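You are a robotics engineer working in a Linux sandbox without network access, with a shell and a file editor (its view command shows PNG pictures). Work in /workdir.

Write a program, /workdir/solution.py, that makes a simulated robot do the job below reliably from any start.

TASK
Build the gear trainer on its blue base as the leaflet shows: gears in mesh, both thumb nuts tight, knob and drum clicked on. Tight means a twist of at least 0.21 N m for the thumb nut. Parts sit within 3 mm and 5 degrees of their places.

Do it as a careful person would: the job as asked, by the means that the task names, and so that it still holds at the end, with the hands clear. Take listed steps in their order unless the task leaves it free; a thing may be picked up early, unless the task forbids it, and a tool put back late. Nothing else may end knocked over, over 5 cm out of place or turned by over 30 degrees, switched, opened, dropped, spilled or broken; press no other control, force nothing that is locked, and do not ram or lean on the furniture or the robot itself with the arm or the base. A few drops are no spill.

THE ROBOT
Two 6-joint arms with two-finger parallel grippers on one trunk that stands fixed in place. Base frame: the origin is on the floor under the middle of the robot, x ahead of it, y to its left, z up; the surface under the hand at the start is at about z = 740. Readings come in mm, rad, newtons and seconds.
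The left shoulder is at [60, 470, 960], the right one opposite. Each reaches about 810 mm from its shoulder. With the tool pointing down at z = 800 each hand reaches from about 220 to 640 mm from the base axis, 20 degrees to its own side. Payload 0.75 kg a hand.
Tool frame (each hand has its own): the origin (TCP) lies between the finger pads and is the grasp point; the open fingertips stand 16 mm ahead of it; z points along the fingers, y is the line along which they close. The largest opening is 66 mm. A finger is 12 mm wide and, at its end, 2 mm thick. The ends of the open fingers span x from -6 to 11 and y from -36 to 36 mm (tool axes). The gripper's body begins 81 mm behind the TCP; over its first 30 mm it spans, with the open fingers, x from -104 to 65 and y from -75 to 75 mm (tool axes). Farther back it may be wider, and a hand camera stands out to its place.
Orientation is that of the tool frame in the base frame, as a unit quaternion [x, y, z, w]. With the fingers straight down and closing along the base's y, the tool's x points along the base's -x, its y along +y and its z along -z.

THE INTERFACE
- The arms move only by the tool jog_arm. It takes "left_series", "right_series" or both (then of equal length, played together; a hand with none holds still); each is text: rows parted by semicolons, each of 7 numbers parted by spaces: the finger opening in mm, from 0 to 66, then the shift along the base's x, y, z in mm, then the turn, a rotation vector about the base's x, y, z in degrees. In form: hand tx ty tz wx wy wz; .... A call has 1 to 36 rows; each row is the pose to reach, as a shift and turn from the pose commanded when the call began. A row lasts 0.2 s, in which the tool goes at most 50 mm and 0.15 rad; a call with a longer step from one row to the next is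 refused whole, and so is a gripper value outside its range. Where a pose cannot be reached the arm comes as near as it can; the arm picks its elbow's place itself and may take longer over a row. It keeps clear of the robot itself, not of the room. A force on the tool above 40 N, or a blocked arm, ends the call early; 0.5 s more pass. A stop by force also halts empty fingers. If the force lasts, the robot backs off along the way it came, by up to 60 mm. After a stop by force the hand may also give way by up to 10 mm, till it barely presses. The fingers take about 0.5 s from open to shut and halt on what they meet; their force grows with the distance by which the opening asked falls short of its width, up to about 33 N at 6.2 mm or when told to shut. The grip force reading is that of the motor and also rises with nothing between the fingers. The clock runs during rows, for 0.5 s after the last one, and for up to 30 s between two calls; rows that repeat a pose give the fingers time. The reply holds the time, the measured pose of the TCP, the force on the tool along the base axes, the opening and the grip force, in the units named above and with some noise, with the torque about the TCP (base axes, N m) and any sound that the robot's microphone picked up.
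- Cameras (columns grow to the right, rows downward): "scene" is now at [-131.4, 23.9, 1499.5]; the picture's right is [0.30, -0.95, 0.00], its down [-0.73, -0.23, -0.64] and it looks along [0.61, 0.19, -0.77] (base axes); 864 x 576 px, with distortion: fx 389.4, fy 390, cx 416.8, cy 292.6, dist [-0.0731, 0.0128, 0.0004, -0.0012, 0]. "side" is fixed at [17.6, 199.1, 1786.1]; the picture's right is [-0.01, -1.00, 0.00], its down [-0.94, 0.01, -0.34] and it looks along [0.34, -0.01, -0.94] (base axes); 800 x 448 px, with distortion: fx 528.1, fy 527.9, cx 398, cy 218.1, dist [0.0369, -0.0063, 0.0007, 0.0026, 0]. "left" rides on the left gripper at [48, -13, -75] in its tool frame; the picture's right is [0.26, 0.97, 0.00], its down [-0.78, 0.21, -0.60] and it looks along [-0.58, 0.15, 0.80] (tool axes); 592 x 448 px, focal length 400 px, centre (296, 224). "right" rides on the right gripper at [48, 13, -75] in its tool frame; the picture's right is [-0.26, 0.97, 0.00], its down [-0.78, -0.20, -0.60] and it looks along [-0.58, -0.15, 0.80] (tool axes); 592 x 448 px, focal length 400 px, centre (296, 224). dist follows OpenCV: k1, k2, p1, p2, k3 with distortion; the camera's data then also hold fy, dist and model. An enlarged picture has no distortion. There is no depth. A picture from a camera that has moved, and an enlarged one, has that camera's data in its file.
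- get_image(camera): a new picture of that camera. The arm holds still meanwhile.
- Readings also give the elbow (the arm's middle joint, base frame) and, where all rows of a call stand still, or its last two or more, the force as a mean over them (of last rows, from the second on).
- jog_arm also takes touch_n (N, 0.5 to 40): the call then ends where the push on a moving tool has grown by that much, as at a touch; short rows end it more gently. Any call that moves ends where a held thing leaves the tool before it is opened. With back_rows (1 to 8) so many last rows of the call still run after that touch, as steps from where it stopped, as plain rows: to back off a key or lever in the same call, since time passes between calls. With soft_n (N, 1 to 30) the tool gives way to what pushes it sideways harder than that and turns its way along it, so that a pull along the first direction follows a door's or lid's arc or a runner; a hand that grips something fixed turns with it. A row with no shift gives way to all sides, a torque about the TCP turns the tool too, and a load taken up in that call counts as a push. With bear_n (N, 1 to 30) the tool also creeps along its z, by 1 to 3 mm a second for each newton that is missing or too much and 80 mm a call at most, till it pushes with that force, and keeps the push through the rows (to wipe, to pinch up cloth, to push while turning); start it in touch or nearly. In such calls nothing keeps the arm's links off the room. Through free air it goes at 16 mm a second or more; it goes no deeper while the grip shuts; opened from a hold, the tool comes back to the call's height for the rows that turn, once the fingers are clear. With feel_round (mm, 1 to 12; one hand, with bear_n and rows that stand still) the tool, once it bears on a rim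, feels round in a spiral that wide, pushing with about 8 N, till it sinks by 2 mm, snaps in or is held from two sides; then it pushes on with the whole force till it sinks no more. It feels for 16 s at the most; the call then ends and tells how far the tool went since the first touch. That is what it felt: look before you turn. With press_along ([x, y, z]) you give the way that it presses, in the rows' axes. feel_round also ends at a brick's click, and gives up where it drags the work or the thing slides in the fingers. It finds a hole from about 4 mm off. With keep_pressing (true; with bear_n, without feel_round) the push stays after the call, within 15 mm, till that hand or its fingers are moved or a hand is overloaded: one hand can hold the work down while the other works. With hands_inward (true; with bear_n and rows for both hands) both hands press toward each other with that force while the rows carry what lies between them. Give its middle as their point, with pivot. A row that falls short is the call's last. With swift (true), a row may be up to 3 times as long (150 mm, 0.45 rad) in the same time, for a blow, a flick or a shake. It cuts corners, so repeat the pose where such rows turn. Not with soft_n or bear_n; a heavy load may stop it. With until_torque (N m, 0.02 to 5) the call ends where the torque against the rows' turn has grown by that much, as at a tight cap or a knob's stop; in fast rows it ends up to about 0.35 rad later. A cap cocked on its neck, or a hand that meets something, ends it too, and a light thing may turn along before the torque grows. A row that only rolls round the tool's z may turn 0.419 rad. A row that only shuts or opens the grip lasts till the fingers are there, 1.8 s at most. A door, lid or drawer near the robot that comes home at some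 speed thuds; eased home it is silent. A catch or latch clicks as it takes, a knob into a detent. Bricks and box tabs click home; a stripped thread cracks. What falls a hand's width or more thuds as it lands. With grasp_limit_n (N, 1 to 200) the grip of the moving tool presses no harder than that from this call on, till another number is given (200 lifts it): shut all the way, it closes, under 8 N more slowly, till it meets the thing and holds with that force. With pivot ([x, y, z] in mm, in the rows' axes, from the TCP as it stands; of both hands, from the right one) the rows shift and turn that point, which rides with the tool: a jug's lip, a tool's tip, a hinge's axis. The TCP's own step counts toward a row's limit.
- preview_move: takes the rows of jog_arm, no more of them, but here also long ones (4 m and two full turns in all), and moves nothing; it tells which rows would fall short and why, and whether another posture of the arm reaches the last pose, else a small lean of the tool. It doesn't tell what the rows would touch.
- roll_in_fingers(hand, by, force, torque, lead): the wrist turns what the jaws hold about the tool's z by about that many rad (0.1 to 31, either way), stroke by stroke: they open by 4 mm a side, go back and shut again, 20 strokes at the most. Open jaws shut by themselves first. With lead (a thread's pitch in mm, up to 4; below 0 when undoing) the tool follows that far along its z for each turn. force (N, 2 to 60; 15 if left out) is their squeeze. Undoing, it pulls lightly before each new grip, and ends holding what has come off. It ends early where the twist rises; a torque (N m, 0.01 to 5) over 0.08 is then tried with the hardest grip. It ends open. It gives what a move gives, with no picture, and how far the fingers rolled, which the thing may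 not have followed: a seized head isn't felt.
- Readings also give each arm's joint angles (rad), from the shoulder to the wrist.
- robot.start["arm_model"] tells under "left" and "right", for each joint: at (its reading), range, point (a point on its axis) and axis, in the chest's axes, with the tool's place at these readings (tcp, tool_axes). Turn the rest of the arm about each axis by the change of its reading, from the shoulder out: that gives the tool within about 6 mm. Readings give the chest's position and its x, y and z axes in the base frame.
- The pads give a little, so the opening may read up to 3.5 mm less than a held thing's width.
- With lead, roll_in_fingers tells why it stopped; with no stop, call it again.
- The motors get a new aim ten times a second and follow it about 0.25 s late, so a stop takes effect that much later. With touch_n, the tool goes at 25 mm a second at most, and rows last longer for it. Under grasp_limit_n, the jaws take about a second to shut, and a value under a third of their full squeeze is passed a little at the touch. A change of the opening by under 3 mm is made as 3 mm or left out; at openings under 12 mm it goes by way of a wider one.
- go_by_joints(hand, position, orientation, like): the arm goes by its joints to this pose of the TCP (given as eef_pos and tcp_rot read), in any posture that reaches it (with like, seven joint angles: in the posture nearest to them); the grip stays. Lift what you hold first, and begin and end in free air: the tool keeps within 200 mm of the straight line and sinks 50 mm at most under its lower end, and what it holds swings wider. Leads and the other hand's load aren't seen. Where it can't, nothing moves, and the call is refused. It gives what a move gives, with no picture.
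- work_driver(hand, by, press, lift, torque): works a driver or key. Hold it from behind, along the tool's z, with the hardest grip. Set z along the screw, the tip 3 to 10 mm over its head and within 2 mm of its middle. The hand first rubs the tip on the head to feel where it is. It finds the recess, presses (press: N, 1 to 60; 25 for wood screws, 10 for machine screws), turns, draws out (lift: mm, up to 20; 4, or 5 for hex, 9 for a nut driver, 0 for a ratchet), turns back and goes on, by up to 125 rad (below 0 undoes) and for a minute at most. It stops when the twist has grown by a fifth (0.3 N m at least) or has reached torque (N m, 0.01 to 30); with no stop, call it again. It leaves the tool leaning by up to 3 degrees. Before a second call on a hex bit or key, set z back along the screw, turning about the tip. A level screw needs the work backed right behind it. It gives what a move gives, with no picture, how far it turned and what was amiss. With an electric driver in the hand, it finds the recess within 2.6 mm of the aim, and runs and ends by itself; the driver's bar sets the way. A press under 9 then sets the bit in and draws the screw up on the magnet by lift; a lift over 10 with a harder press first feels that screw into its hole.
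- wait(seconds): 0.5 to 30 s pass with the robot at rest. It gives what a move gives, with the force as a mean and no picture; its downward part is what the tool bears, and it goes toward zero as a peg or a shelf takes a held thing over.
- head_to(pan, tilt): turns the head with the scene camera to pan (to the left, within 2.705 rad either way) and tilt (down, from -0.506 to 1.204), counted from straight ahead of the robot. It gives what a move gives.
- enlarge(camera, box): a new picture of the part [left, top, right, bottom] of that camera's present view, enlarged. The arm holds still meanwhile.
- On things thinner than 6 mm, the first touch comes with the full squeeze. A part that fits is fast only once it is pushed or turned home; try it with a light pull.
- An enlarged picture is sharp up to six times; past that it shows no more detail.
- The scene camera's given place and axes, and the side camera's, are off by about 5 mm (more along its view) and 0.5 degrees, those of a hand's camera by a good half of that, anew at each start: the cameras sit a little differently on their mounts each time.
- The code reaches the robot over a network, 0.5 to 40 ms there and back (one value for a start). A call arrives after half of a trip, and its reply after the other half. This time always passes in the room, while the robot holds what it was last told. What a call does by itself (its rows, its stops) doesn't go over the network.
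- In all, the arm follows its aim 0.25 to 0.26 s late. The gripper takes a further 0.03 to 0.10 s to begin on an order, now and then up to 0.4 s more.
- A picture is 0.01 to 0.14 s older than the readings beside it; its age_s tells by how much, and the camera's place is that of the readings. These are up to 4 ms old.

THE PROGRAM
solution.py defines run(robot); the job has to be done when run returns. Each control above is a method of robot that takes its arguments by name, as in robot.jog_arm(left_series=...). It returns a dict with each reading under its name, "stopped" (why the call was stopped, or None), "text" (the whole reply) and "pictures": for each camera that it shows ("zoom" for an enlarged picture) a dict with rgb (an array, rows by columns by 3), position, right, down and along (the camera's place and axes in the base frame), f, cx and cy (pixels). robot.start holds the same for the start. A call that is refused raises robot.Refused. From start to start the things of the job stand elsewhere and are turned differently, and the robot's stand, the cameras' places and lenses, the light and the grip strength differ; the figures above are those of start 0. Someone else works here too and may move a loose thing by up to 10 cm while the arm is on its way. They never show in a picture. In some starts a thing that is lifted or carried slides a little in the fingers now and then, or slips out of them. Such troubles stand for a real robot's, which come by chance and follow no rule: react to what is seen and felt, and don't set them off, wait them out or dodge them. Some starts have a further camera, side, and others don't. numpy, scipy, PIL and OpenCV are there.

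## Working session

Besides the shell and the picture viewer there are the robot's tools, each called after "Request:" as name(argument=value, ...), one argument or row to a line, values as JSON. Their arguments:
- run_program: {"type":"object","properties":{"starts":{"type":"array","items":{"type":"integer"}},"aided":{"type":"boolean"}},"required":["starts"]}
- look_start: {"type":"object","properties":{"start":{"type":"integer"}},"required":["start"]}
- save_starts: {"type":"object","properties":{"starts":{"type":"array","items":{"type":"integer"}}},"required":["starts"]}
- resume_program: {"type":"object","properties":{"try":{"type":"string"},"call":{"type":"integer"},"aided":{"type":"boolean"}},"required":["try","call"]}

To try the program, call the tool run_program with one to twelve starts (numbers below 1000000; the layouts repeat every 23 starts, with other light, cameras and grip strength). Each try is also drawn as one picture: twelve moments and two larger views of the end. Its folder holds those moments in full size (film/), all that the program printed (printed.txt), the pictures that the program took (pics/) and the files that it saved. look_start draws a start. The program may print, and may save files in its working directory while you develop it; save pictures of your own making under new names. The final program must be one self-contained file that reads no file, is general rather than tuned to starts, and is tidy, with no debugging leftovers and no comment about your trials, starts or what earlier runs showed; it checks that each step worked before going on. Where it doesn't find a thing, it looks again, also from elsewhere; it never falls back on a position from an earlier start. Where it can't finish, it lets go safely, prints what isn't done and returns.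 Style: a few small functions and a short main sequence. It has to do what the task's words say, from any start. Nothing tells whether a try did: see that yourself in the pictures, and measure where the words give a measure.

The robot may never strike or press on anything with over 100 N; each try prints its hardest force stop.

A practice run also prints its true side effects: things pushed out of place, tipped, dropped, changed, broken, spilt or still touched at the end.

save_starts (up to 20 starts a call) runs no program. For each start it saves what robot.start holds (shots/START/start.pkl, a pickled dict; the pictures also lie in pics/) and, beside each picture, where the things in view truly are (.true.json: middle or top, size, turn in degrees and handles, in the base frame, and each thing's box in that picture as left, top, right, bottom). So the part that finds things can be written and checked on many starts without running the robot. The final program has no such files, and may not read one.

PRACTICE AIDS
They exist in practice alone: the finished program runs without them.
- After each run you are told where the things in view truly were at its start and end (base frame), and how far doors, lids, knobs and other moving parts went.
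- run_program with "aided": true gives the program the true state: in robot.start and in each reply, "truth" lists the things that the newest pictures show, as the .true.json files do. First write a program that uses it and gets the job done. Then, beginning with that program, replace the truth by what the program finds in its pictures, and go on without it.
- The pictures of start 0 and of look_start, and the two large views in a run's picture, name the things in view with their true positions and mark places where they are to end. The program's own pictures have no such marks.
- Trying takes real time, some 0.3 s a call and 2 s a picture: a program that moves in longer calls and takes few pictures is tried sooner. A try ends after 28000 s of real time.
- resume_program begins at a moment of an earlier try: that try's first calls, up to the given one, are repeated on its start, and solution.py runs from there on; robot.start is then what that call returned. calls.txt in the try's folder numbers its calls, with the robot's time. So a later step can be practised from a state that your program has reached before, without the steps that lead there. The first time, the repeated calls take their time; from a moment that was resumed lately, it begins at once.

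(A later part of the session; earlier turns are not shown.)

```bash
cd /workdir && ls && wc -l src/*.py && diff -r src old/src_052 && echo same && ls runs | tail -30
```

```text
dev
exp
old
pics
runs
shots
solution.py
src
start0
   81 src/a_geometry.py
  147 src/b_shapes.py
   79 src/b_things.py
  294 src/c_vision.py
  236 src/d_bench.py
  302 src/e_arm.py
  236 src/f_plan.py
  301 src/g_skills.py
  315 src/h_job.py
 1991 total
same
047_start68
047_start81
047_start82
048_start68
049_start179
050_start179
051_start196
051_start197
051_start198
051_start199
051_start200
051_start201
051_start202
051_start203
051_start204
051_start205
051_start206
051_start207
052_start208
052_start209
052_start210
052_start211
052_start212
052_start213
052_start214
052_start215
052_start216
052_start217
052_start218
052_start225
```

```bash
cd /workdir && cat src/e_arm.py src/f_plan.py
```

```text
# ---------------------------------------------------------------- an arm

UPPER_ARM, FOREARM, HAND, KINK = 305.85, 300.0, 199.75, 0.19595
DOWN = pose(np.diag([-1.0, 1.0, -1.0]))
WIDE = 66.0
TIP = np.array([3.4, 0, 16.2])                                  # the middle of the fingertips, in the tool frame
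STIFFNESS = np.array([43, 265, 227, 10.4, 37, 10.4]) * 1000     # of the joints, in N mm to the radian
END_STOPS = np.array([3, 1.212, 3.05, 3, 2.15, 3])              # joint angles that are never commanded past
LOWEST = np.array([-2.9, -1.7, 0.2 + KINK, -2, 0.2, -2.85])     # the joint angles that it works between
HIGHEST = np.array([2.9, 1.205, 3, 2, 2.1, 2.85])
FIXED = spread([0.05, 0.05, 0.05, 0.02, 0.02, 0.02])
ASKEW = spread([8, 8, 10, 10, 10, 10])
WANDER = spread([0.5, 0.5, 0.5, 0.15, 0.15, 0.15])              # what joint offsets don't explain of the tool's pose
PLAY = block_diag(np.diag(rad([0.4, 0.4, 0.4, 1.5, 1.5, 1.5]) ** 2), 4 * np.eye(3), WANDER)    # in a strange posture


def shoulder(hand):
    return np.array([60.0, -470.0 * SIDE[hand], 960.0])


def outward(hand, place):
    """The frame at a place whose x points level away from the shoulder."""
    return shift(*place) @ spin(Z, np.degrees(np.arctan2(*(place - shoulder(hand))[1::-1])))


def forward(hand, joints, about=None):
    """The tool's pose at the joint angles, and the shift and turn that each joint gives to a point."""
    roll, frame, points, axes = SIDE[hand] * Z, pose(place=shoulder(hand)), [], []
    links = zip((roll, Y, Y, roll, Y, roll), joints + (0, KINK, -KINK, 0, 0, 0), (0, UPPER_ARM, FOREARM, 0, 0, HAND))
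    for axis, turned, length in links:
        points.append(frame[:3, 3])
        axes.append(frame[:3, :3] @ axis)
        frame = frame @ pose(turn(axis * turned)) @ shift(0, 0, length)
    about = frame[:3, 3] if about is None else about
    return frame, np.c_[np.cross(axes, about - np.array(points)), axes].T


def inverse(hand, tools):
    """The joint angles for tool poses. The elbow comes out nearly straight where they are out of reach."""
    x, y, z = (tools[..., :3, 3] - HAND * tools[..., :3, 2] - shoulder(hand)).T
    cos = np.clip((x * x + y * y + z * z - UPPER_ARM ** 2 - FOREARM ** 2) / (2 * UPPER_ARM * FOREARM), -1, 0.995)
    swing, bend = np.arctan2(y, x), np.arccos(cos)
    dip = np.arctan2(np.hypot(x, y), z) - np.arctan2(FOREARM * np.sin(bend), UPPER_ARM + FOREARM * cos)
    forearm = Rotation.from_euler("ZY", np.stack([swing, dip + bend], -1)).as_matrix()
    wrist = (forearm.swapaxes(-1, -2) @ tools[..., :3, :3]).T
    joints = [swing, dip - KINK, bend + KINK, np.arctan2(wrist[2, 1], wrist[2, 0]),
              np.arccos(np.clip(wrist[2, 2], -1, 1)), np.arctan2(wrist[1, 2], -wrist[0, 2])]
    return np.stack(joints, -1) * np.array([SIDE[hand], 1, 1, SIDE[hand], 1, SIDE[hand]])


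def aim_for(hand, joints, heading, force=(0, 0, 0)):
    """The pose to command so that the joints arrive, in spite of their sag and friction, and push with a force."""
    tool, slopes = forward(hand, joints)
    levers = forward(hand, joints, apply(tool, -110 * Z))[1][2] / 1000
    sag = levers * (0, 45, 30, 170, -50, 0)
    friction = np.array([1.8, max(-35 * levers[1] - 3, 9), 5.1, 1, 2.3, 0.5])
    aim = joints + (sag + friction * heading) / 1000 + force @ slopes[:3] / STIFFNESS
    return forward(hand, np.minimum(aim, END_STOPS))[0]


def finger_sections(gap):
    """The cross sections of both fingers at the tip, the knuckle and the root."""
    sections = [(-1.6, 8.4, 0, 1.85, 16.2), (-18.2, 18.2, 4.5, 23.1, -32.5), (-25, 25, 5, 25, -62)]
    finger = np.array([[(x0, y0, z), (x1, y0, z), (x1, y1, z), (x0, y1, z)] for x0, x1, y0, y1, z in sections])
    return [(finger + gap / 2 * Y) * (1, side, 1) for side in (-1, 1)]


def fingers_shape(gap):
    shape = Shape("fingers")
    for tip, knuckle, root in finger_sections(gap):
        inward = -np.sign(tip[2, 1]) * Y
        shape.line(tip[0], knuckle[0], inward, inward, 1.5).line(tip[0], tip[1], inward, inward, 0.8)
        shape.line(tip[2], knuckle[2], X, X, 1.5).line(tip[1], tip[2], X, X, 0.5).solid(np.r_[tip, knuckle, root])
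    return shape


def between(start, end, shares):
    step = step_between(start, end, start[:3, 3])
    return [nudged(start, step * share, start[:3, 3]) for share in shares]


def eased(count):
    return np.sin(np.arange(1, count + 1) / count * np.pi / 2) ** 2


class Arm:
    """Moves one arm in the bench's frame. Its camera keeps a Kalman estimate of the readings' errors."""

    def __init__(self, robot, hand):
        self.robot, self.hand, side = robot, hand, SIDE[hand]
        self.errors = np.zeros(15)          # joint offsets, shift of the bench, and what is left at the tool
        self.doubt = block_diag(np.diag(rad([0.8, 0.8, 0.8, 2.5, 2.5, 2.5]) ** 2), 144 * np.eye(3), WANDER)
        axes = [[-0.256 * side, -0.776, -0.576], [0.967, -0.206 * side, -0.153 * side], [0, -0.596, 0.803]]
        self.mount = pose(Rotation.from_matrix(axes).as_matrix(), (48, 13 * side, -74.5))
        self.opening, self.load = WIDE, None            # a held thing's frame is given in the tool frame
        self.snaps, self.misses = [], []                # where the tool was at each snap, and each pick that failed
        self.joints = None
        self.read(robot.start)
        self.aim = self.heading = self.unsure = None
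        self.reset_aim()

    def reset_aim(self):
        """Takes the commanded pose to be the one that holds the arm where it is."""
        self.heading, self.unsure = np.zeros(6), 100.0
        self.aim = aim_for(self.hand, self.joints, self.heading)

    def read(self, reply):
        self.reply = reply
        place, quaternion = self.reading("eef_pos"), self.reading("tcp_rot")
        joints = inverse(self.hand, pose(Rotation.from_quat(quaternion).as_matrix(), place))
        kept = 1.0 if self.joints is None else np.exp(-norm(joints - self.joints) / 0.25)
        fading = np.r_[np.ones(9), np.full(6, min(kept, 0.97))]
        self.joints, self.errors = joints, self.errors * fading
        self.doubt = self.doubt * np.outer(fading, fading)
        self.doubt[9:, 9:] += (1 - fading[-1] ** 2) * WANDER
        if any("snap" in line for line in reply.get("text", "").splitlines() if line.startswith("heard")):
            self.snaps.append(self.tool[:3, 3])

    def reading(self, name):
        return np.array(self.reply[f"{self.hand}_{name}"])

    @property
    def tool(self):
        tool = shift(*self.errors[6:9]) @ forward(self.hand, self.joints + self.errors[:6])[0]
        return nudged(tool, self.errors[9:], tool[:3, 3])

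    @property
    def gap(self):
        return float(self.reading("finger_gap"))

    @property
    def held(self):
        return replace(self.load, frame=self.tool @ self.load.frame)

    def joints_for(self, tools):
        tools = np.array(tools)
        tools[..., :3, :3] = turn(-self.errors[12:]) @ tools[..., :3, :3]
        tools[..., :3, 3] -= self.errors[6:9] + self.errors[9:12]
        return inverse(self.hand, tools) - self.errors[:6]

    def jog(self, aims, **options):
        """Plays commanded poses as rows. Tells whether they ran to their end."""
        for first in range(0, len(aims), 22):
            batch = aims[first:first + 22]
            steps = [step_between(self.aim, aim, self.aim[:3, 3]) for aim in batch]
            rows = "; ".join(" ".join(f"{v:.3f}" for v in (self.opening, *s[:3], *np.degrees(s[3:]))) for s in steps)
            self.read(self.robot.jog_arm(**{f"{self.hand}_series": rows}, **options))
            self.aim = batch[-1]
            halted = self.reply["stopped"] or "out of reach" in self.reply["text"]
            if halted:
                self.reset_aim()
            if self.load and self.gap < 5:
                name, self.load = self.load.shape.name, None
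                raise Failed(f"the {name} slipped out of the fingers")
            if halted:
                return False
        return True

    def follow(self, tools, force=None, **options):
        """Runs through poses. Without a force the way is free, so a miss is put down to the aim."""
        aims, first = [self.aim], self.joints
        last = first
        for joints in self.joints_for(tools):
            moves = abs(joints - last) > (0.0006, 0.001, 0.002, 0.002, 0.002, 0.002)
            self.heading, last = np.where(moves, np.sign(joints - last), self.heading), np.where(moves, joints, last)
            aim = aim_for(self.hand, joints, self.heading, np.zeros(3) if force is None else force)
            step = step_between(aims[-1], aim, aims[-1][:3, 3])
            count = int(max(norm(step[:3]) / 48, norm(step[3:]) / 0.14)) + 1
            aims += between(aims[-1], aim, np.arange(1, count + 1) / count)
        heading = self.heading  #dev
        done = self.jog(aims[1:] + aims[-1:], **options)
        miss = step_between(tools[-1], self.tool, tools[-1][:3, 3])
        note("move", self.hand, "free" if force is None else force, "miss", miss * (1, 1, 1, 57.3, 57.3, 57.3), "q", (joints - self.joints) * 1000, "hd", heading.astype(int), "F", self.reading("contact_force"), "gap", self.reading("finger_gap"), self.reply["stopped"] or "", level=2)  #dev
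        record(self.hand, first, joints, inverse(self.hand, aim), self.joints, heading, force is None, self.reading('contact_force'), self.reading('ft_torque'), self.load and self.load.shape.name, len(aims), miss, self.unsure)  #dev
        if done and force is None and (joints < END_STOPS).all() and joints[2] > LOWEST[2] - 0.05:
            self.unsure += 0.2 + (norm(joints - first) / 0.3) ** 2
            self.unsure /= 1 + self.unsure
            self.aim = nudged(self.aim, self.unsure * miss, self.aim[:3, 3])
        return done

    def move(self, target, pace=20.0, force=None, **options):
        """Goes straight to a pose, by pace mm to a row."""
        step = step_between(self.tool, target, self.tool[:3, 3])
        count = int(max(norm(step[:3]) / pace, norm(step[3:]) / 0.07)) + 2
        return self.follow(between(self.tool, target, eased(count)), force, **options)

    def set_fingers(self, opening, **options):
        self.opening = min(opening, WIDE)
        self.jog([self.aim] * 3, **options)

    def view(self):
        picture = self.robot.get_image(camera=self.hand)["pictures"][self.hand]
        return View(picture, self.tool @ self.mount)

    def blockers(self):
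        fingers = Thing(fingers_shape(self.gap), self.tool)
        return [fingers, self.held] if self.load else [fingers]

    def find_mount(self, views):
        """Finds how the camera sits on the hand, by the outline of the open fingers."""
        fingers = Thing(fingers_shape(self.gap), np.eye(4))
        fingers.shape.solids = []
        for view in views:
            view.frame = self.mount
        guesses = [replace(fingers, frame=shift(*self.mount[:3, 2] * farther)) for farther in range(-12, 13, 3)]
        doubt = spread([4, 4, 4, 0.3, 0.3, 0.3])
        match = best(fit(views, slide(view, guess, 10).thing, doubt, prior=fingers, reaches=(8, 5, 3, 2, 1.2))
                     for view, guess in product(views, guesses))
        note("mount", self.hand, match.score, match.thing.frame[:3, 3])  #dev
        self.mount = inv(match.thing.frame) @ self.mount

    def slopes(self, point):
        """How a point that rides with the tool shifts and turns with each of the errors."""
        lever = np.eye(6)
        lever[:3, 3:] = np.cross(np.eye(3), point - self.tool[:3, 3]).T
        joints = forward(self.hand, self.joints + self.errors[:6], point - self.errors[6:9])[1]
        return np.c_[joints, np.eye(6, 3), lever]

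    def locate(self, view, thing, doubt, others, span=0.0):
        """Finds a thing in this hand's view, allowing for the doubt about its pose and about the tool's."""
        view.frame, slopes = self.tool @ self.mount, self.slopes(thing.heart)
        own = slopes @ self.doubt @ slopes.T
        blockers = self.blockers() + [other for other in others if other is not thing]
        span = max(span, 2.5 * np.sqrt(np.trace((own + doubt)[:3, :3])))
        guesses = scattered(view, thing, own + doubt if doubt is ASKEW else own)
        rough = ranked(slide(view, guess, span, blockers) for guess in guesses)
        starts = [(start, (10, 6, 4, 2, 1.5, 1.2)[0 if span > 8 else 2:]) for start in rough[:5]]
        match = best(fit([view], start.thing, own + doubt, blockers, thing, reaches)
                     for start, reaches in [*starts, (rough[0], (2.5, 1.5, 1.2))])
        note("sight", self.hand, thing.shape.name, "span", span, "rough", rough[0].score, "score", match.score, "n", match.count, "tilt", match.thing.tilt, "off", step_between(thing.frame, match.thing.frame, thing.heart) * (1, 1, 1, 57.3, 57.3, 57.3), picture=(view, [match.thing], blockers))  #dev
        return match

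    def learn(self, view, thing, doubt, match):
        """Corrects the tool's pose by where a thing was found. Gives the thing as it is then seen."""
        tool, slopes = self.tool, self.slopes(thing.heart)
        expected = slopes @ self.doubt @ slopes.T + doubt
        gain = self.doubt @ slopes.T @ inv(expected)
        self.errors = self.errors + gain @ step_between(match.thing.frame, thing.frame, thing.heart)
        self.doubt = self.doubt - gain @ (expected - match.doubt) @ gain.T
        view.frame = self.tool @ self.mount
        return replace(thing, frame=self.tool @ inv(tool) @ match.thing.frame)

    def sight(self, view, thing, doubt, others, least=0.28):
        """Finds a thing and corrects the tool's pose by it. The match lacks a thing if it's poor."""
        match = self.locate(view, thing, doubt, others)
        return replace(match, thing=self.learn(view, thing, doubt, match) if match.score > least else None)

    def take_bearing(self, view, things):
        """Corrects the tool's pose by the base, and by the fitted bridge if little of the base shows."""
        for mark in (thing for thing in things if thing.shape in (BASE, BRIDGE) and not thing.loose):
            doubt = FIXED if mark.shape is BASE else 60 * FIXED
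            match = self.sight(view, mark, doubt, things)
            if match.count > 90:
                if match.score < 0.5:       # the arm may be much farther off than thought
                    self.doubt = self.doubt + PLAY
                    if not self.sight(view, mark, doubt, things, max(match.score, 0.25) + 0.2).thing:
                        self.doubt = self.doubt - PLAY
                return

    def find_part(self, view, guesses, doubt, others, span):
        """Finds a part near one of its guessed poses, also if it's upside down or askew. Gives it as seen, or None."""
        blockers, found = others + self.blockers(), []
        guess = likeliest(view, guesses, max(0.6 * span, 3), blockers, 1.1)
        ways, twins = [guess, flipped(guess)], [other for other in others if other.shape is guess.shape]
        for leeway, way in product((doubt, ASKEW), ways[:1 + (180 in guess.shape.tilts)]):
< truncated lines 266-268 >
... used in found if used is doubt), default=0)
                if plain > 0.45 * (view.scale(guess.heart) > 3):        # only a close look tells a slight lean
                    break
                least = max(plain + 0.2, 0.55)
            match = self.locate(view, way, leeway, others, span)
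            glare = way is guess and leeway is doubt and match.score > SURE
            if (match.score > least and nearest([guess, *twins], match.thing.heart) is guess
                    and has_its_colour(view, match.thing, blockers, glare)
                    and all(match.thing.strays(earlier.thing, 10) for earlier, *_ in found)):
                found.append((match, way, leeway))
        if found:
            match, way, leeway = max(found, key=lambda entry: entry[0].evidence + 12 * (entry[1] is guess))
            return self.learn(view, way, leeway, match)

    def sight_load(self, view, others):
        """Checks how the held thing sits in the fingers, and finds it again if it has slid. Tells if it was seen."""
        held, blockers, tip = self.held, self.blockers()[:1] + others, apply(self.tool, TIP)
        snug = spread([0.15, 0.1, 0.15, 0.25, 0.3, 3], self.tool)
        match = fit([view], held, snug, blockers)
        first = match.score  #dev
        if match.score < 0.5 and held.shape in GEARS:
            held = likeliest(view, lookalikes(held), 3, blockers, 1.1)
            match = best([match, fit([view], held, snug, blockers)])
        for degrees in (0, -8, 8, -16, 16, -24, 24)[:1 if match.score > 0.5 else None]:
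            guess = replace(held, frame=nudged(held.frame, np.r_[0, 0, 0, self.tool[:3, 1] * rad(degrees)], tip))
            slid = fit([view], slide(view, guess, 10, blockers).thing, spread([3, 0.4, 3, 1.5, 5, 4], self.tool),
                       blockers, guess, (8, 5, 3, 2, 1.5, 1.2))
            tipped = angle(held.frame[:3, 2], slid.thing.frame[:3, 2])
            match = best([match, replace(slid, score=slid.score - 0.1 - tipped / 350)])
        note("load", self.hand, held.shape.name, "first", first, "score", match.score, "off (tool)", np.kron(np.eye(2), self.tool[:3, :3].T) @ step_between(held.frame, match.thing.frame, held.heart) * (1, 1, 1, 57.3, 57.3, 57.3), picture=(view, [match.thing], blockers))  #dev
        if match.score > 0.2:
            self.load = replace(held, frame=inv(self.tool) @ match.thing.frame)
        return match.score > 0.2


# ---------------------------------------------------------------- planning

HAND_BOXES = (((-25, -75, -115), (25, 75, -81)),        # the fingers' rail, in the tool frame
              ((-38, -50, -125), (38, 50, -81)),        # the body
              ((31, -30, -92), (65, 30, -58)),          # the camera
              ((-104, -25, -150), (-38, 25, -90)),      # the motor
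              ((-35, -35, -230), (35, 35, -125)))       # the wrist


def surface(corners, gap):
    """Points all over a four-sided patch."""
    a, b, c, d = np.asarray(corners, float)
    u, v = (np.linspace(0, 1, int(length / gap) + 2) for length in (max(norm(b - a), norm(c - d)), norm(d - a)))
    u, v = (grid.reshape(-1, 1) for grid in np.meshgrid(u, v))
    return (a * (1 - u) + b * u) * (1 - v) + (d * (1 - u) + c * u) * v


@cache
def hand_points(gap):
    """Points on the fingertips, and points on the rest of the hand."""
    tips, rest = [], []
    for tip, knuckle, root in finger_sections(gap):
        middle = (tip + knuckle) / 2
        lengths = ((tips, tip, middle, 4), (rest, middle, knuckle, 10), (rest, knuckle, root, 12))
        for points, one, other, pitch in lengths:
            points += [surface([one[k - 1], one[k], other[k], other[k - 1]], pitch) for k in range(4)]
    for low, high in HAND_BOXES:
        grid = np.stack(np.meshgrid(*map(np.linspace, low, high, np.subtract(high, low) // 16 + 2)), -1).reshape(-1, 3)
        rest.append(grid[((grid == low) | (grid == high)).any(1)])
    return [np.unique(np.concatenate(points).round(1), axis=0).astype(np.float32) for points in (tips, rest)]


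class Relief:
    """The heights of all that stands on the bench, widened a little and widened much."""
    CORNER, SIZE = np.array([50, -850]), np.array([950, 1700])

    def __init__(self, things):
        heights = np.full(self.SIZE, TABLE, np.float32)
        for thing in things:
            cells = self.cells(apply(thing.frame, thing.shape.corners))
            patch = tuple(slice(low, high + 1) for low, high in zip(cells.min(0), cells.max(0)))
            points = np.dstack([*np.mgrid[patch] + self.CORNER[:, None, None], heights[patch]])
            heights[patch] = np.maximum(heights[patch], top_at([thing], points))
        self.maps = [cv2.dilate(heights, disc(width)) for width in (7, 17)]

    def cells(self, points):
        return np.clip((points[..., :2] - self.CORNER + 0.5).astype(np.int32), 0, self.SIZE - 1)

    def over(self, frames, points, wide=True, level=False):
        """For each frame, by how much the points that ride with it (or the table under them) are above everything."""
        result = []
        for batch in np.array_split(np.float32(frames), len(frames) // 1000 + 1):
            placed = np.float32(points) @ batch[:, :3, :3].swapaxes(1, 2) + batch[:, None, :3, 3]
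            cells, heights = self.cells(placed), TABLE if level else placed[..., 2]
            at_deck = (placed[..., 0] < DECK_EDGE + 5 * wide) & (level or heights > DECK_UNDERSIDE)
            result.append((heights - np.where(at_deck, DECK_TOP, self.maps[wide][cells[..., 0], cells[..., 1]])).min(1))
        return np.concatenate(result)

    def room(self, tools, gap):
        tips, rest = hand_points(round(gap))
        return np.minimum(self.over(tools, tips, False), self.over(tools, rest) - 3)


def strain(arm, tools, leeway=0.0):
    """How awkward each pose is for the arm, or infinity where it can't work in it."""
    joints = arm.joints_for(tools)
    _, q2, q3, q4, q5, q6 = joints.T
    bend, lean = q3 - KINK, np.arccos(np.clip(-tools[:, 2, 2], -1, 1))
    able = ((joints > LOWEST - leeway) & (joints < HIGHEST + leeway)).all(1)
    stretch = 30 * ramp(bend, 0.45, 0.2) + 2 * ramp(bend, 0.9, 0.4) ** 2 + 14 * ramp(q2, 1.1, 1.205) ** 2
    wrist = 0.3 * q4 ** 2 + 0.1 * q6 ** 2 + 3 * ramp(q5, 0.6, 0.2) + 2 * ramp(abs(q6), 2.4, 2.85)
    attitude = (lean / 0.6) ** 2 + 2 * ramp(-tools[:, 2, 0], 0.25, 0.8)
    return np.where(able, stretch + wrist + attitude, np.inf)


def rate(arm, tools, relief, gap):
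    """The cost of working at each pose with the fingers that far open."""
    cost = np.full(len(tools), np.inf)
    able = (abs(tools[:, 2, 1]) < 0.88) & (tools[:, 2, 2] < -0.36)
    if not able.any():
        return cost
    cost[able] = strain(arm, tools[able]) + (tools[able, 2, 1] / 0.22) ** 2
    for miss in arm.misses:
        cost += 6 * (norm((tools - miss)[:, :3, 3], axis=1) < 15) * (tools[:, :3, 0] @ miss[:3, 0] > 0.8)
    able = np.isfinite(cost)
    cost[able] += np.where(relief.room(tools[able], gap) > 0.3, 0, np.inf)
    return cost


@dataclass(eq=False)
class Grip:
    tool: np.ndarray        # in the part's frame
    width: float
    cost: float
    final: bool             # whether the part can be fitted in this grip


@cache
def grips(shape):
    """The ways to pinch a part, but for turns about its axis."""
    result, length = [], shape.corners[:, 2].max()
    for y, z, full_reach, width in shape.holds:
        foot = z < (16 if shape in GEARS else 3)
        shallow = min(z, length - z) < 3                # a makeshift for a part that lies against something
        pitches = (range(110, 251, 10) if foot else range(-50, 51, 10) if shallow or shape is BRIDGE
                   else range(-100, 101, 5) if shape in GEARS else range(-180, 180, 5))
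        for pitch, roll in product(pitches, (0, -7, 7) if shallow or shape is BRIDGE else [0]):
            sin, cos = np.sin(rad(pitch)), np.cos(rad(pitch))
            reach = full_reach if cos > 0 else min(full_reach, length - z - 1.5)
            aside, deeper = 3.5 * np.clip(2.3 * sin * cos, -1, 1), 4 * sin ** 4
            lower = reach - (5 - abs(aside)) * abs(sin) - deeper * abs(cos) - 0.2 * abs(roll)
            tool = (shift(0, y, z - lower * np.clip(2.5 * cos, -1, 1)) @ spin(Z, 90) @ spin(X, roll) @ spin(Y, pitch)
                    @ DOWN @ shift(*aside * X + deeper * Z - TIP))
            cost = (y / 20) ** 2 + abs(roll) / 3 + (16 if shallow else 6 * foot)
            result.append(Grip(tool, width, cost, abs(y) < 50 and not (foot or shallow)))
    end_to_end = [] if shape is BRIDGE or shape in GEARS else [(radius, length / 2, length) for radius in (-5, 3)]
    for (radius, z, width), side in product(shape.rims + end_to_end, (90, -90)):
        tool = shift(0, 0, z) @ spin(X, side) @ shift(*-radius * Z - TIP)
        result.append(Grip(tool, width, 18 if 0 < radius < 6 else 10, False))
    return result


def alike(shape, frame, fine=True):
    """The frames that differ from a part's by a turn that doesn't matter to the fingers."""
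    turns = (0, 180) if shape is BRIDGE else range(0, 360, 5 if fine else 30)
    if shape is not BRIDGE and abs(frame[2, 2]) < 0.98:
        frame = frame @ spin(Z, np.degrees(np.arctan2(-frame[2, 0], frame[2, 1])))
        turns = np.add.outer((0, 180), range(-70, 71, 5) if fine else [0]).ravel()
    return np.array([frame @ spin(Z, degrees) for degrees in turns])


def rate_grips(choices, shape, frames, relief, slack):
    """The cost of each choice of arm and grip for each frame of a part, and its tool pose for the first frame."""
    turned = [alike(shape, frame, len(frames) == 1) for frame in frames]
    starts, first, turned = np.cumsum([0, *map(len, turned[:-1])]), turned[0], np.concatenate(turned)
    costs = np.array([rate(arm, turned @ grip.tool, relief, min(grip.width + slack, WIDE)) + grip.cost / 2
                      for arm, grip in choices])
    tools = [first[cost[:len(first)].argmin()] @ grip.tool for cost, (_, grip) in zip(costs, choices)]
    return np.minimum.reduceat(costs, starts, axis=1).T, tools


def table_places(bench, shape, tilts, relief):
    """Frames in which a part can be put down on the table, and how risky each is."""
    places = apply(bench.base.frame, list(product(range(-195, 140, 45), range(-405, 370, 45), [0]))) * (1, 1, 0)
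    ways = [lying(shape, tilt, heading, TABLE * Z).frame for tilt in tilts
            for heading in (range(0, 180, 30) if shape is BRIDGE else range(0, 360, 45) if tilt % 180 else [0])]
    frames = np.array([shift(*place) @ way for way in ways for place in places])
    frames = frames[[bench.on_worktop(apply(frame, shape.corners), 35).all() for frame in frames]]
    frames = frames[relief.over(frames, shape.points * 1.2 - 0.2 * shape.heart, level=True) >= 0]
    upright, overhanging = frames[:, 2, 2] > 0.99, frames[:, 2, 2] < -0.34
    return frames, 3.0 * ~upright + 8 * (upright | overhanging) * (shape in GEARS)


def resting_places(bench, shape, relief):
    """Frames in which a part can wait for a new grip, and how risky each is. A gear can also stand in the rack."""
    frames, risks = table_places(bench, shape, shape.steady_tilts, relief)
    if shape in GEARS:
        holes = np.array([bench.rack.frame @ shift(x, y, 6) for x, y in RACK_HOLES])
        holes = holes[relief.over(holes, shape.points[shape.points[:, 2] > 17]) > 0]
        frames, risks = np.r_[frames, holes], np.r_[risks, np.zeros(len(holes))]
    return frames, risks


def pick_costs(arms, thing, things):
    """For each choice of arm and grip: the cost of picking a thing up, the tool's pose and the fingers' slack."""
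    choices = list(product(arms, grips(thing.shape)))
    relief = Relief([other for other in things if other is not thing or thing.shape not in GEARS])
    (wide, wide_tools), (narrow, narrow_tools) = (rate_grips(choices, thing.shape, [thing.frame], relief, slack)
                                                  for slack in (18, 9))
    return np.minimum(wide, narrow + 3)[0], [(one, 18) if roomy else (other, 9) for one, other, roomy
                                             in zip(wide_tools, narrow_tools, (wide <= narrow + 3)[0])]


@dataclass
class Leg:
    """One pick, and where the part then goes."""
    thing: Thing
    arm: Arm
    grip: Grip
    tool: np.ndarray
    slack: float
    target: np.ndarray
    cost: float
    last: bool


def plan(bench, thing, goal, later=None):
    """The first leg of the cheapest way to bring a part to its goal, with up to three changes of grip.

    If later lists what will be built before the part's turn, it's only brought to where it can wait.
    """
    shape = thing.shape
    choices = list(product(bench.arms, grips(shape)))
    picks, approaches = pick_costs(bench.arms, thing, bench.things)
    relief = Relief(bench.besides(thing) + (later or []))
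    fits = 1.5 * rate_grips(choices, shape, [goal], relief, 6)[0] + [0 if grip.final else np.inf for _, grip in choices]
    onward, targets = fits + (0 if later is None else np.inf), goal[None]
    if np.isfinite(picks.min()) and (picks + onward).min() > 14:
        frames, risks = resting_places(bench, shape, relief)
        stops = rate_grips(choices, shape, frames, relief, 22)[0]
        after = (stops + fits).min(1) + risks + 10
        for _ in range(2):
            after = np.minimum(after, (stops + (stops + after[:, None]).min(0)).min(1) + risks + 10)
        onward, targets = np.r_[onward, stops + after[:, None]], np.r_[targets, frames]
    total = picks + onward
    target, choice = np.unravel_index(total.argmin(), total.shape)
    return Leg(thing, *choices[choice], *approaches[choice], targets[target], total.min(), target == 0)


def pick_cost(bench, thing, things):
    return pick_costs(bench.arms, thing, things)[0].min()


def in_the_way(bench, thing):
    """A loose neighbour that keeps the hands from a thing, or None."""
    near = sorted(bench.loose(), key=lambda other: norm(other.heart - thing.heart))[1:]
    for count in range(min(len(near), 4) + 1):
        if np.isfinite(pick_cost(bench, thing, [other for other in bench.things if other not in near[:count]])):
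            return near[count - 1] if count else None


def shut_in_by(bench, part):
    """The loose things of other kinds that the hands could hardly get at once a part is fitted."""
    for thing in bench.loose():
        if thing.shape is not part.shape and norm(thing.heart - part.heart) < 320:
            after = pick_cost(bench, thing, [thing, part, *bench.fixed()])
            if after > 9 and after > pick_cost(bench, thing, [thing, *bench.fixed()]) + 3:
                yield thing


def is_shut_in(bench, thing):
    """Whether only fitted parts keep the hands from a loose thing."""
    return np.isinf(pick_cost(bench, thing, [thing, *bench.fixed()])) and np.isfinite(
        pick_cost(bench, thing, [thing, *(other for other in bench.things if other.shape not in PARTS)]))
```

```bash
cd /workdir && cat src/g_skills.py
```

```text
# ---------------------------------------------------------------- moving about

TOUCH = np.zeros(3)         # as a force: the way may not be free, but no push is wanted


def raised(frame, height):
    return shift(0, 0, height) @ frame


def travel(arm, target, relief):
    """Goes up, across and down, high enough for the hand and what it holds."""
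    if depth := max(thing.under_deck for thing in arm.blockers()):
        arm.move(shift(depth + 8, 0, 4) @ arm.tool, 6, TOUCH)
    start, goal, here = arm.joints, arm.joints_for(target), arm.tool
    way = target[:3, 3] - here[:3, 3]
    shares = np.r_[0, eased(int(max(norm(way) / 28, abs(goal - start).max() / 0.09)) + 2)]
    across = np.array([forward(arm.hand, start + (goal - start) * share + arm.errors[:6])[0] for share in shares])
    across[:, :3, 3] = here[:3, 3] + np.outer(shares, way)
    room = relief.room(across, max(arm.gap, arm.opening))
    if arm.load:
        room = np.minimum(room, relief.over(across @ arm.load.frame, arm.load.shape.points))
    far = norm(way[:2]) > 100
    across[:, 2, 3] = max((across[:, 2, 3] + np.maximum(15 + 7 * far - room, 0)).max(), (TABLE + 115) * far)
    up, down = (between(a, b, eased(int(abs(a[2, 3] - b[2, 3]) / 18) + 2))
                for a, b in ((here, across[0]), (across[-1], target)))
    if not arm.follow([*up, *across, *down]):
        raise Failed(f"the {arm.hand} arm was stopped on its way")


def parked(arm):
    return shift(300, -520 * SIDE[arm.hand], 1000) @ DOWN


def park(bench, busy=None):
    """Takes the arms, but for a busy one, out of each other's way and out of the scene camera's view."""
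    for arm in bench.arms:
        if arm is not busy and norm((arm.tool - parked(arm))[:3, 3]) > 50:
            travel(arm, parked(arm), Relief(bench.things))


def pointing(arm, place, lean, roll=0):
    """A tool pose at a place, with the fingers down but leaning away from the shoulder."""
    return outward(arm.hand, place) @ spin(Y, -lean) @ spin(Z, roll) @ DOWN


def viewpoint(arm, place, relief, roll=0, distances=(150, 200, 250)):
    """The cost and the pose of the best stand for a hand whose camera is to see a place."""
    tools = np.array([pointing(arm, place, lean, roll) @ shift(25, 0, -far)
                      for lean, far in product(range(0, 61, 10), distances)])
    costs = strain(arm, tools) + norm(tools[:, :3, 3] - place, axis=1) / 50
    costs[relief.room(tools, WIDE) < 30] = np.inf
    return costs.min(), tools[costs.argmin()]


def calibrate(bench, arm):
    """Looks at the base from three sides, to find the errors of the arm's readings and of its camera's mount."""
    park(bench, arm)
    relief, views, seen = Relief(bench.things), [arm.view()], 0
    for roll in (0, 75, -75, 35, -35):
        cost, tool = viewpoint(arm, bench.base.heart, relief, roll)
        if np.isfinite(cost) and seen < 3:
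            travel(arm, tool, relief)
            views.append(arm.view())
            if not seen:
                arm.find_mount(views)
            seen += all(arm.sight(views[-1], bench.base, FIXED, bench.things, least=0.5).thing for _ in range(2))
    note("calibrated", arm.hand, np.degrees(arm.errors[:6]), arm.errors[6:12], "sd", np.sqrt(np.diag(arm.doubt)) * np.r_[[57.3] * 6, [1] * 6, [57.3] * 3])  #dev
    if not seen:
        raise Failed(f"the {arm.hand} hand's camera doesn't find the base")


def look_from_over(bench, place, distances, roll=0):
    """Takes the hand that suits best to where its camera sees a place. Gives its arm, or None."""
    relief = Relief(bench.things)
    (cost, tool), arm = min(((viewpoint(arm, place, relief, roll, distances), arm) for arm in bench.arms),
                            key=lambda choice: choice[0][0])
    if np.isfinite(cost):
        park(bench, arm)
        arm.opening = WIDE
        travel(arm, tool, relief)
        return arm


def look_anew(bench, thing):
    """Forgets what is known of a loose part, and looks at its place from close by."""
    if arm := look_from_over(bench, thing.heart, (150, 200, 250, 300)):
        bench.things.remove(thing)
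        bench.search([arm.view()], arm.blockers())


def look_round(bench):
    """Looks for missing parts: with the scene camera, then from place to place with the hands' cameras."""
    park(bench)
    bench.survey()
    along_base = [(0, 0, 90), (0, 0, -90)]          # these see both sides of the bridge
    for x, y, roll in along_base + [(x, y, 0) for y in (0, 170, 340, -170, -340) for x in (120, -120)]:
        if not any(map(bench.missing, PARTS)):
            return
        note("look round", [shape.name for shape in PARTS if bench.missing(shape)], x, y)  #dev
        if arm := look_from_over(bench, apply(bench.base.frame, (x, y, 0)), (230, 280), roll):
            bench.search([arm.view()], arm.blockers())
    bench.ghosts.clear()


# ---------------------------------------------------------------- handling parts

def turned_like(thing, frame):
    """A part's frame, turned about its own z to be as like another frame as can be, unless that turn matters."""
    if thing.shape is BRIDGE:
        return max(alike(BRIDGE, thing.frame), key=lambda turned: turned[:3, 0] @ frame[:3, 0])
    return pose(turn_between(frame[:3, 2], thing.frame[:3, 2]) @ frame[:3, :3], thing.frame[:3, 3])


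def home_in(arm, target, tolerance):
    """Goes to a pose again and again, till the joints' friction leaves only a small miss."""
    for attempt in range(9):
        arm.move(target, 6)
        if norm((arm.tool - target)[:3, 3] * (1, 1, 0.6)) < tolerance + attempt ** 2 / 18:
            return
    raise Failed(f"the {arm.hand} hand can't get to its place")


def lookout(arm, tool, thing, relief, close):
    """A free pose close over a grip, or farther back from it, from which the hand's camera sees the part."""
    offsets = [(0, (0, 22))] if close else product((0, 35), ((90, 0), (0, 70), (50, 0), (0, 40)))
    out = thing.way_out(tool)
    stands = np.array([shift(*up * out) @ tool @ shift(aside, 0, -back) for aside, (back, up) in offsets])
    stands[:, 2, 3] += np.maximum(15 - relief.room(stands, arm.opening), 0)
    _, down, ahead = np.array([apply(inv(stand @ arm.mount), thing.heart) for stand in stands]).T
    return stands[np.argmin(2 * np.isinf(strain(arm, stands, 0.02)) + (down < -0.48 * ahead))]


def approach(bench, arm, thing, tool):
    """Looks at a part from afar and from close by. Gives the tool's pose for the grip as the part really lies."""
    relief = Relief(bench.things)
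    for across in (4, 1):
        travel(arm, lookout(arm, tool, thing, relief, across == 1), relief)
        level = thing.tilt % 178 < 2
        doubt = spread([across, across, 0.3, 0.2, 0.2, 5] if level else [across, across, 1.5, 4, 4, 6])
        view = arm.view()
        seen = arm.find_part(view, lookalikes(thing), doubt, bench.besides(thing), 5 * across)
        if seen is None:
            bench.things.remove(thing)
            bench.ghosts.append(thing)
            bench.search([view], arm.blockers(), [SURE])
            raise Failed(f"the {thing.shape.name} isn't where it was")
        tool = turned_like(seen, thing.frame) @ inv(thing.frame) @ tool
        moved, thing.frame = seen.strays(thing, 15), seen.frame
        if moved:
            raise Failed(f"the {thing.shape.name} has moved")
    return tool


def let_go(arm, thing, opening):
    arm.load = None
    arm.set_fingers(opening)
    arm.move(shift(*25 * thing.way_out(arm.tool)) @ arm.tool, 8)


def pick(bench, leg):
    """Pinches a part, and checks that the fingers hold it."""
    arm, thing = leg.arm, leg.thing
    park(bench, arm)
    arm.opening = min(leg.grip.width + leg.slack, WIDE)
    arm.misses.append(leg.tool)         # till it has worked
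    tool = approach(bench, arm, thing, leg.tool)
    home_in(arm, shift(*12 * thing.way_out(tool)) @ tool, 2.5)
    home_in(arm, tool, 1.3)
    load = inv(arm.tool) @ thing.frame
    off_middle = apply(load, apply(inv(thing.frame) @ tool, TIP))[1]
    arm.set_fingers(0)
    note("gripped", thing.shape.name, "gap", arm.gap, "force", arm.reading("gripper_force"), "in tool", load[:3, 3], "planned", inv(leg.grip.tool)[:3, 3])  #dev
    bench.things.remove(thing)
    if not -4.5 < arm.gap - leg.grip.width < 2:
        let_go(arm, thing, leg.grip.width + leg.slack)
        raise Failed(f"the fingers missed the {thing.shape.name}")
    arm.load = replace(thing, frame=shift(0, -off_middle, 0) @ load)
    arm.misses.pop()


def bring(arm, frame, pace=6, force=None, **options):
    return arm.move(frame @ inv(arm.load.frame), pace, force, **options)


def height_over(arm, frame):
    return arm.held.frame[2, 3] - frame[2, 3]


def best_turn(arm, goal, relief):
    """The held part's goal, turned about its own z so as to suit the hand."""
    goals = np.array([goal @ spin(Z, degrees) for degrees in range(0, 360, 180 if arm.load.shape is BRIDGE else 5)])
    tools = goals @ inv(arm.load.frame)
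    clash = np.maximum(0.3 - relief.room(tools, arm.gap + 6), 0)
    costs = strain(arm, tools, 0.02) + (tools[:, 2, 1] / 0.22) ** 2 + 10 * (clash > 0) + 20 * clash
    costs += 0.12 * norm(arm.joints_for(tools) - arm.joints, axis=1) ** 2
    note("turn", costs.min(), "clash", clash[costs.argmin()])  #dev
    if costs.min() > 120:
        raise Failed(f"the {arm.load.shape.name} can't be put down in this grip")
    return goals[costs.argmin()]


def hover(bench, arm, goal, heights, must_see=True):
    """Brings the held part over a goal at falling heights, looking at each. Gives the goal turned like the part."""
    relief, grip = Relief(bench.things), arm.load.frame
    goal = best_turn(arm, goal, relief)
    for height in heights:
        target = raised(goal, height) @ inv(arm.load.frame)
        travel(arm, target, relief) if height == heights[0] else home_in(arm, target, 2.5)
        view, rack = arm.view(), bench.rack
        arm.take_bearing(view, bench.things)
        if norm(goal[:3, 3] - rack.heart) < 62:
            seen = arm.sight(view, rack, spread([1.5, 1.5, 0.3, 0.1, 0.1, 0.7]), bench.things).thing or rack
            goal, rack.frame = seen.frame @ inv(rack.frame) @ goal, seen.frame
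        if not arm.sight_load(view, bench.things) and must_see:
            raise Failed(f"the {arm.load.shape.name} isn't to be seen in the fingers")
        slid = step_between(grip, arm.load.frame, TIP)
        if norm(slid[:3]) > 3.5 or angle(grip[:3, 2], arm.load.frame[:3, 2]) > 6:
            return hover(bench, arm, goal, heights, must_see)
        goal = turned_like(replace(arm.load, frame=goal), arm.held.frame)
    return goal


def jiggle(arm, frame, radius):
    """Twists the held part to and fro about a frame, and leads it round a small circle."""
    twist = {RED: 20, GREEN: 12, BRIDGE: 1}.get(arm.load.shape, 5)
    sways = np.sin(np.linspace(0, np.pi, 20))[:, None] ** 0.5 * circle(20)
    frames = [shift(*radius * sway) @ frame @ spin(Z, twist * sway[1]) for sway in np.nan_to_num(sways)]
    arm.follow([frame @ inv(arm.load.frame) for frame in frames], TOUCH)


def sink(arm, goal, entry):
    """Lowers the held part in stages, and jiggles it where it sticks. Tells whether it got down."""
    for height in [*np.arange(entry - 4.5, 4, -11), -3]:
        bring(arm, raised(goal, height), 3, TOUCH)
        for radius in (0, 2, None):
            left = height_over(arm, goal)
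            note("sink", "aim", height, "at", step_between(goal, arm.held.frame, goal[:3, 3]) * (1, 1, 1, 57.3, 57.3, 57.3), "F", arm.reading("contact_force"))  #dev
            if left < max(height + 2.5 + 2 * (height < entry - 10), 2.2):
                break
            if radius is None:
                return left < 4.5 and norm((arm.held.frame - goal)[:3, 3]) < entry - 3
            felt = shift(*(arm.held.frame - goal)[:2, 3], 0) @ goal
            jiggle(arm, raised(goal if radius else felt, max(height, left - 5)), radius)
            goal = felt if arm.load.shape is PILLAR and left < entry - 4 else goal
            bring(arm, raised(goal, height), 3, TOUCH)
    return True


def insert(bench, arm, goal, entry):
    """Fits the held part, which meets its hole or shaft at the height entry. Gives the frame that it ends in."""
    for swung, across in ((0, 0), (2.5, 0), (-2.5, 0), (0, 2), (0, -2)):
        goal = hover(bench, arm, goal, (entry + 24, entry + 10))
        aside = swung * unit(np.cross(arm.tool[:3, 1], Z)) + across * unit(arm.tool[:3, 1] * (1, 1, 0))
        home_in(arm, shift(*aside) @ raised(goal, entry + 2.5) @ inv(arm.load.frame), 0.7)
        if sink(arm, shift(*aside) @ goal, entry):
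            return goal
        bring(arm, raised(goal, entry + 24), 5)
    raise Failed(f"the {arm.load.shape.name} doesn't go in")


def release(bench, arm, frame):
    """Lets go of the held part, which is expected to stay in the frame, and rises from it."""
    thing = replace(arm.load, frame=frame)
    arm.move(arm.tool, force=TOUCH)
    bench.things.append(thing)
    let_go(arm, thing, arm.gap + 10)
    return thing


def set_down(bench, arm, frame):
    """Puts the held part on the table or into the rack."""
    if frame[2, 2] > 0.99 and frame[2, 3] > TABLE + 3:
        return release(bench, arm, insert(bench, arm, frame, 16))
    frame = hover(bench, arm, frame, (28, 14), must_see=False)
    home_in(arm, raised(frame, 4) @ inv(arm.load.frame), 2)
    bring(arm, raised(frame, -2), 2, TOUCH)
    return release(bench, arm, frame)


def set_aside(bench, arm):
    """Puts whatever the hand holds down in the best place on the table, at worst tilted as it is held."""
    shape, relief = arm.load.shape, Relief(bench.things)
    choices = [(arm, Grip(spin(Z, degrees) @ inv(arm.load.frame), arm.gap, 0, False))
               for degrees in range(0, 180, 180 if shape is BRIDGE else 10)]
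    for tilts, clash in product((shape.steady_tilts, [arm.held.tilt]), (0, 5)):
        frames, risks = table_places(bench, shape, tilts, relief)
        costs = rate_grips(choices, shape, raised(frames, clash), relief, 12)[0].min(1) + risks
        if np.isfinite(costs.min()):
            return set_down(bench, arm, frames[costs.argmin()])
    raise Failed(f"there's no place to put the {shape.name} down")


def look_at(bench, arm, thing, rises=(0,)):
    """Looks for a part on the trainer, at several heights over where it should be. Gives it as seen, or None."""
    view = arm.view()
    arm.take_bearing(view, bench.things)
    doubt = spread([0.7, 0.7, 5, 1.5, 1.5, 1 if thing.shape is BRIDGE else 8])
    guesses = [replace(guess, frame=raised(guess.frame, rise)) for guess in lookalikes(thing) for rise in rises]
    return arm.find_part(view, guesses, doubt, bench.besides(thing), 0)
```

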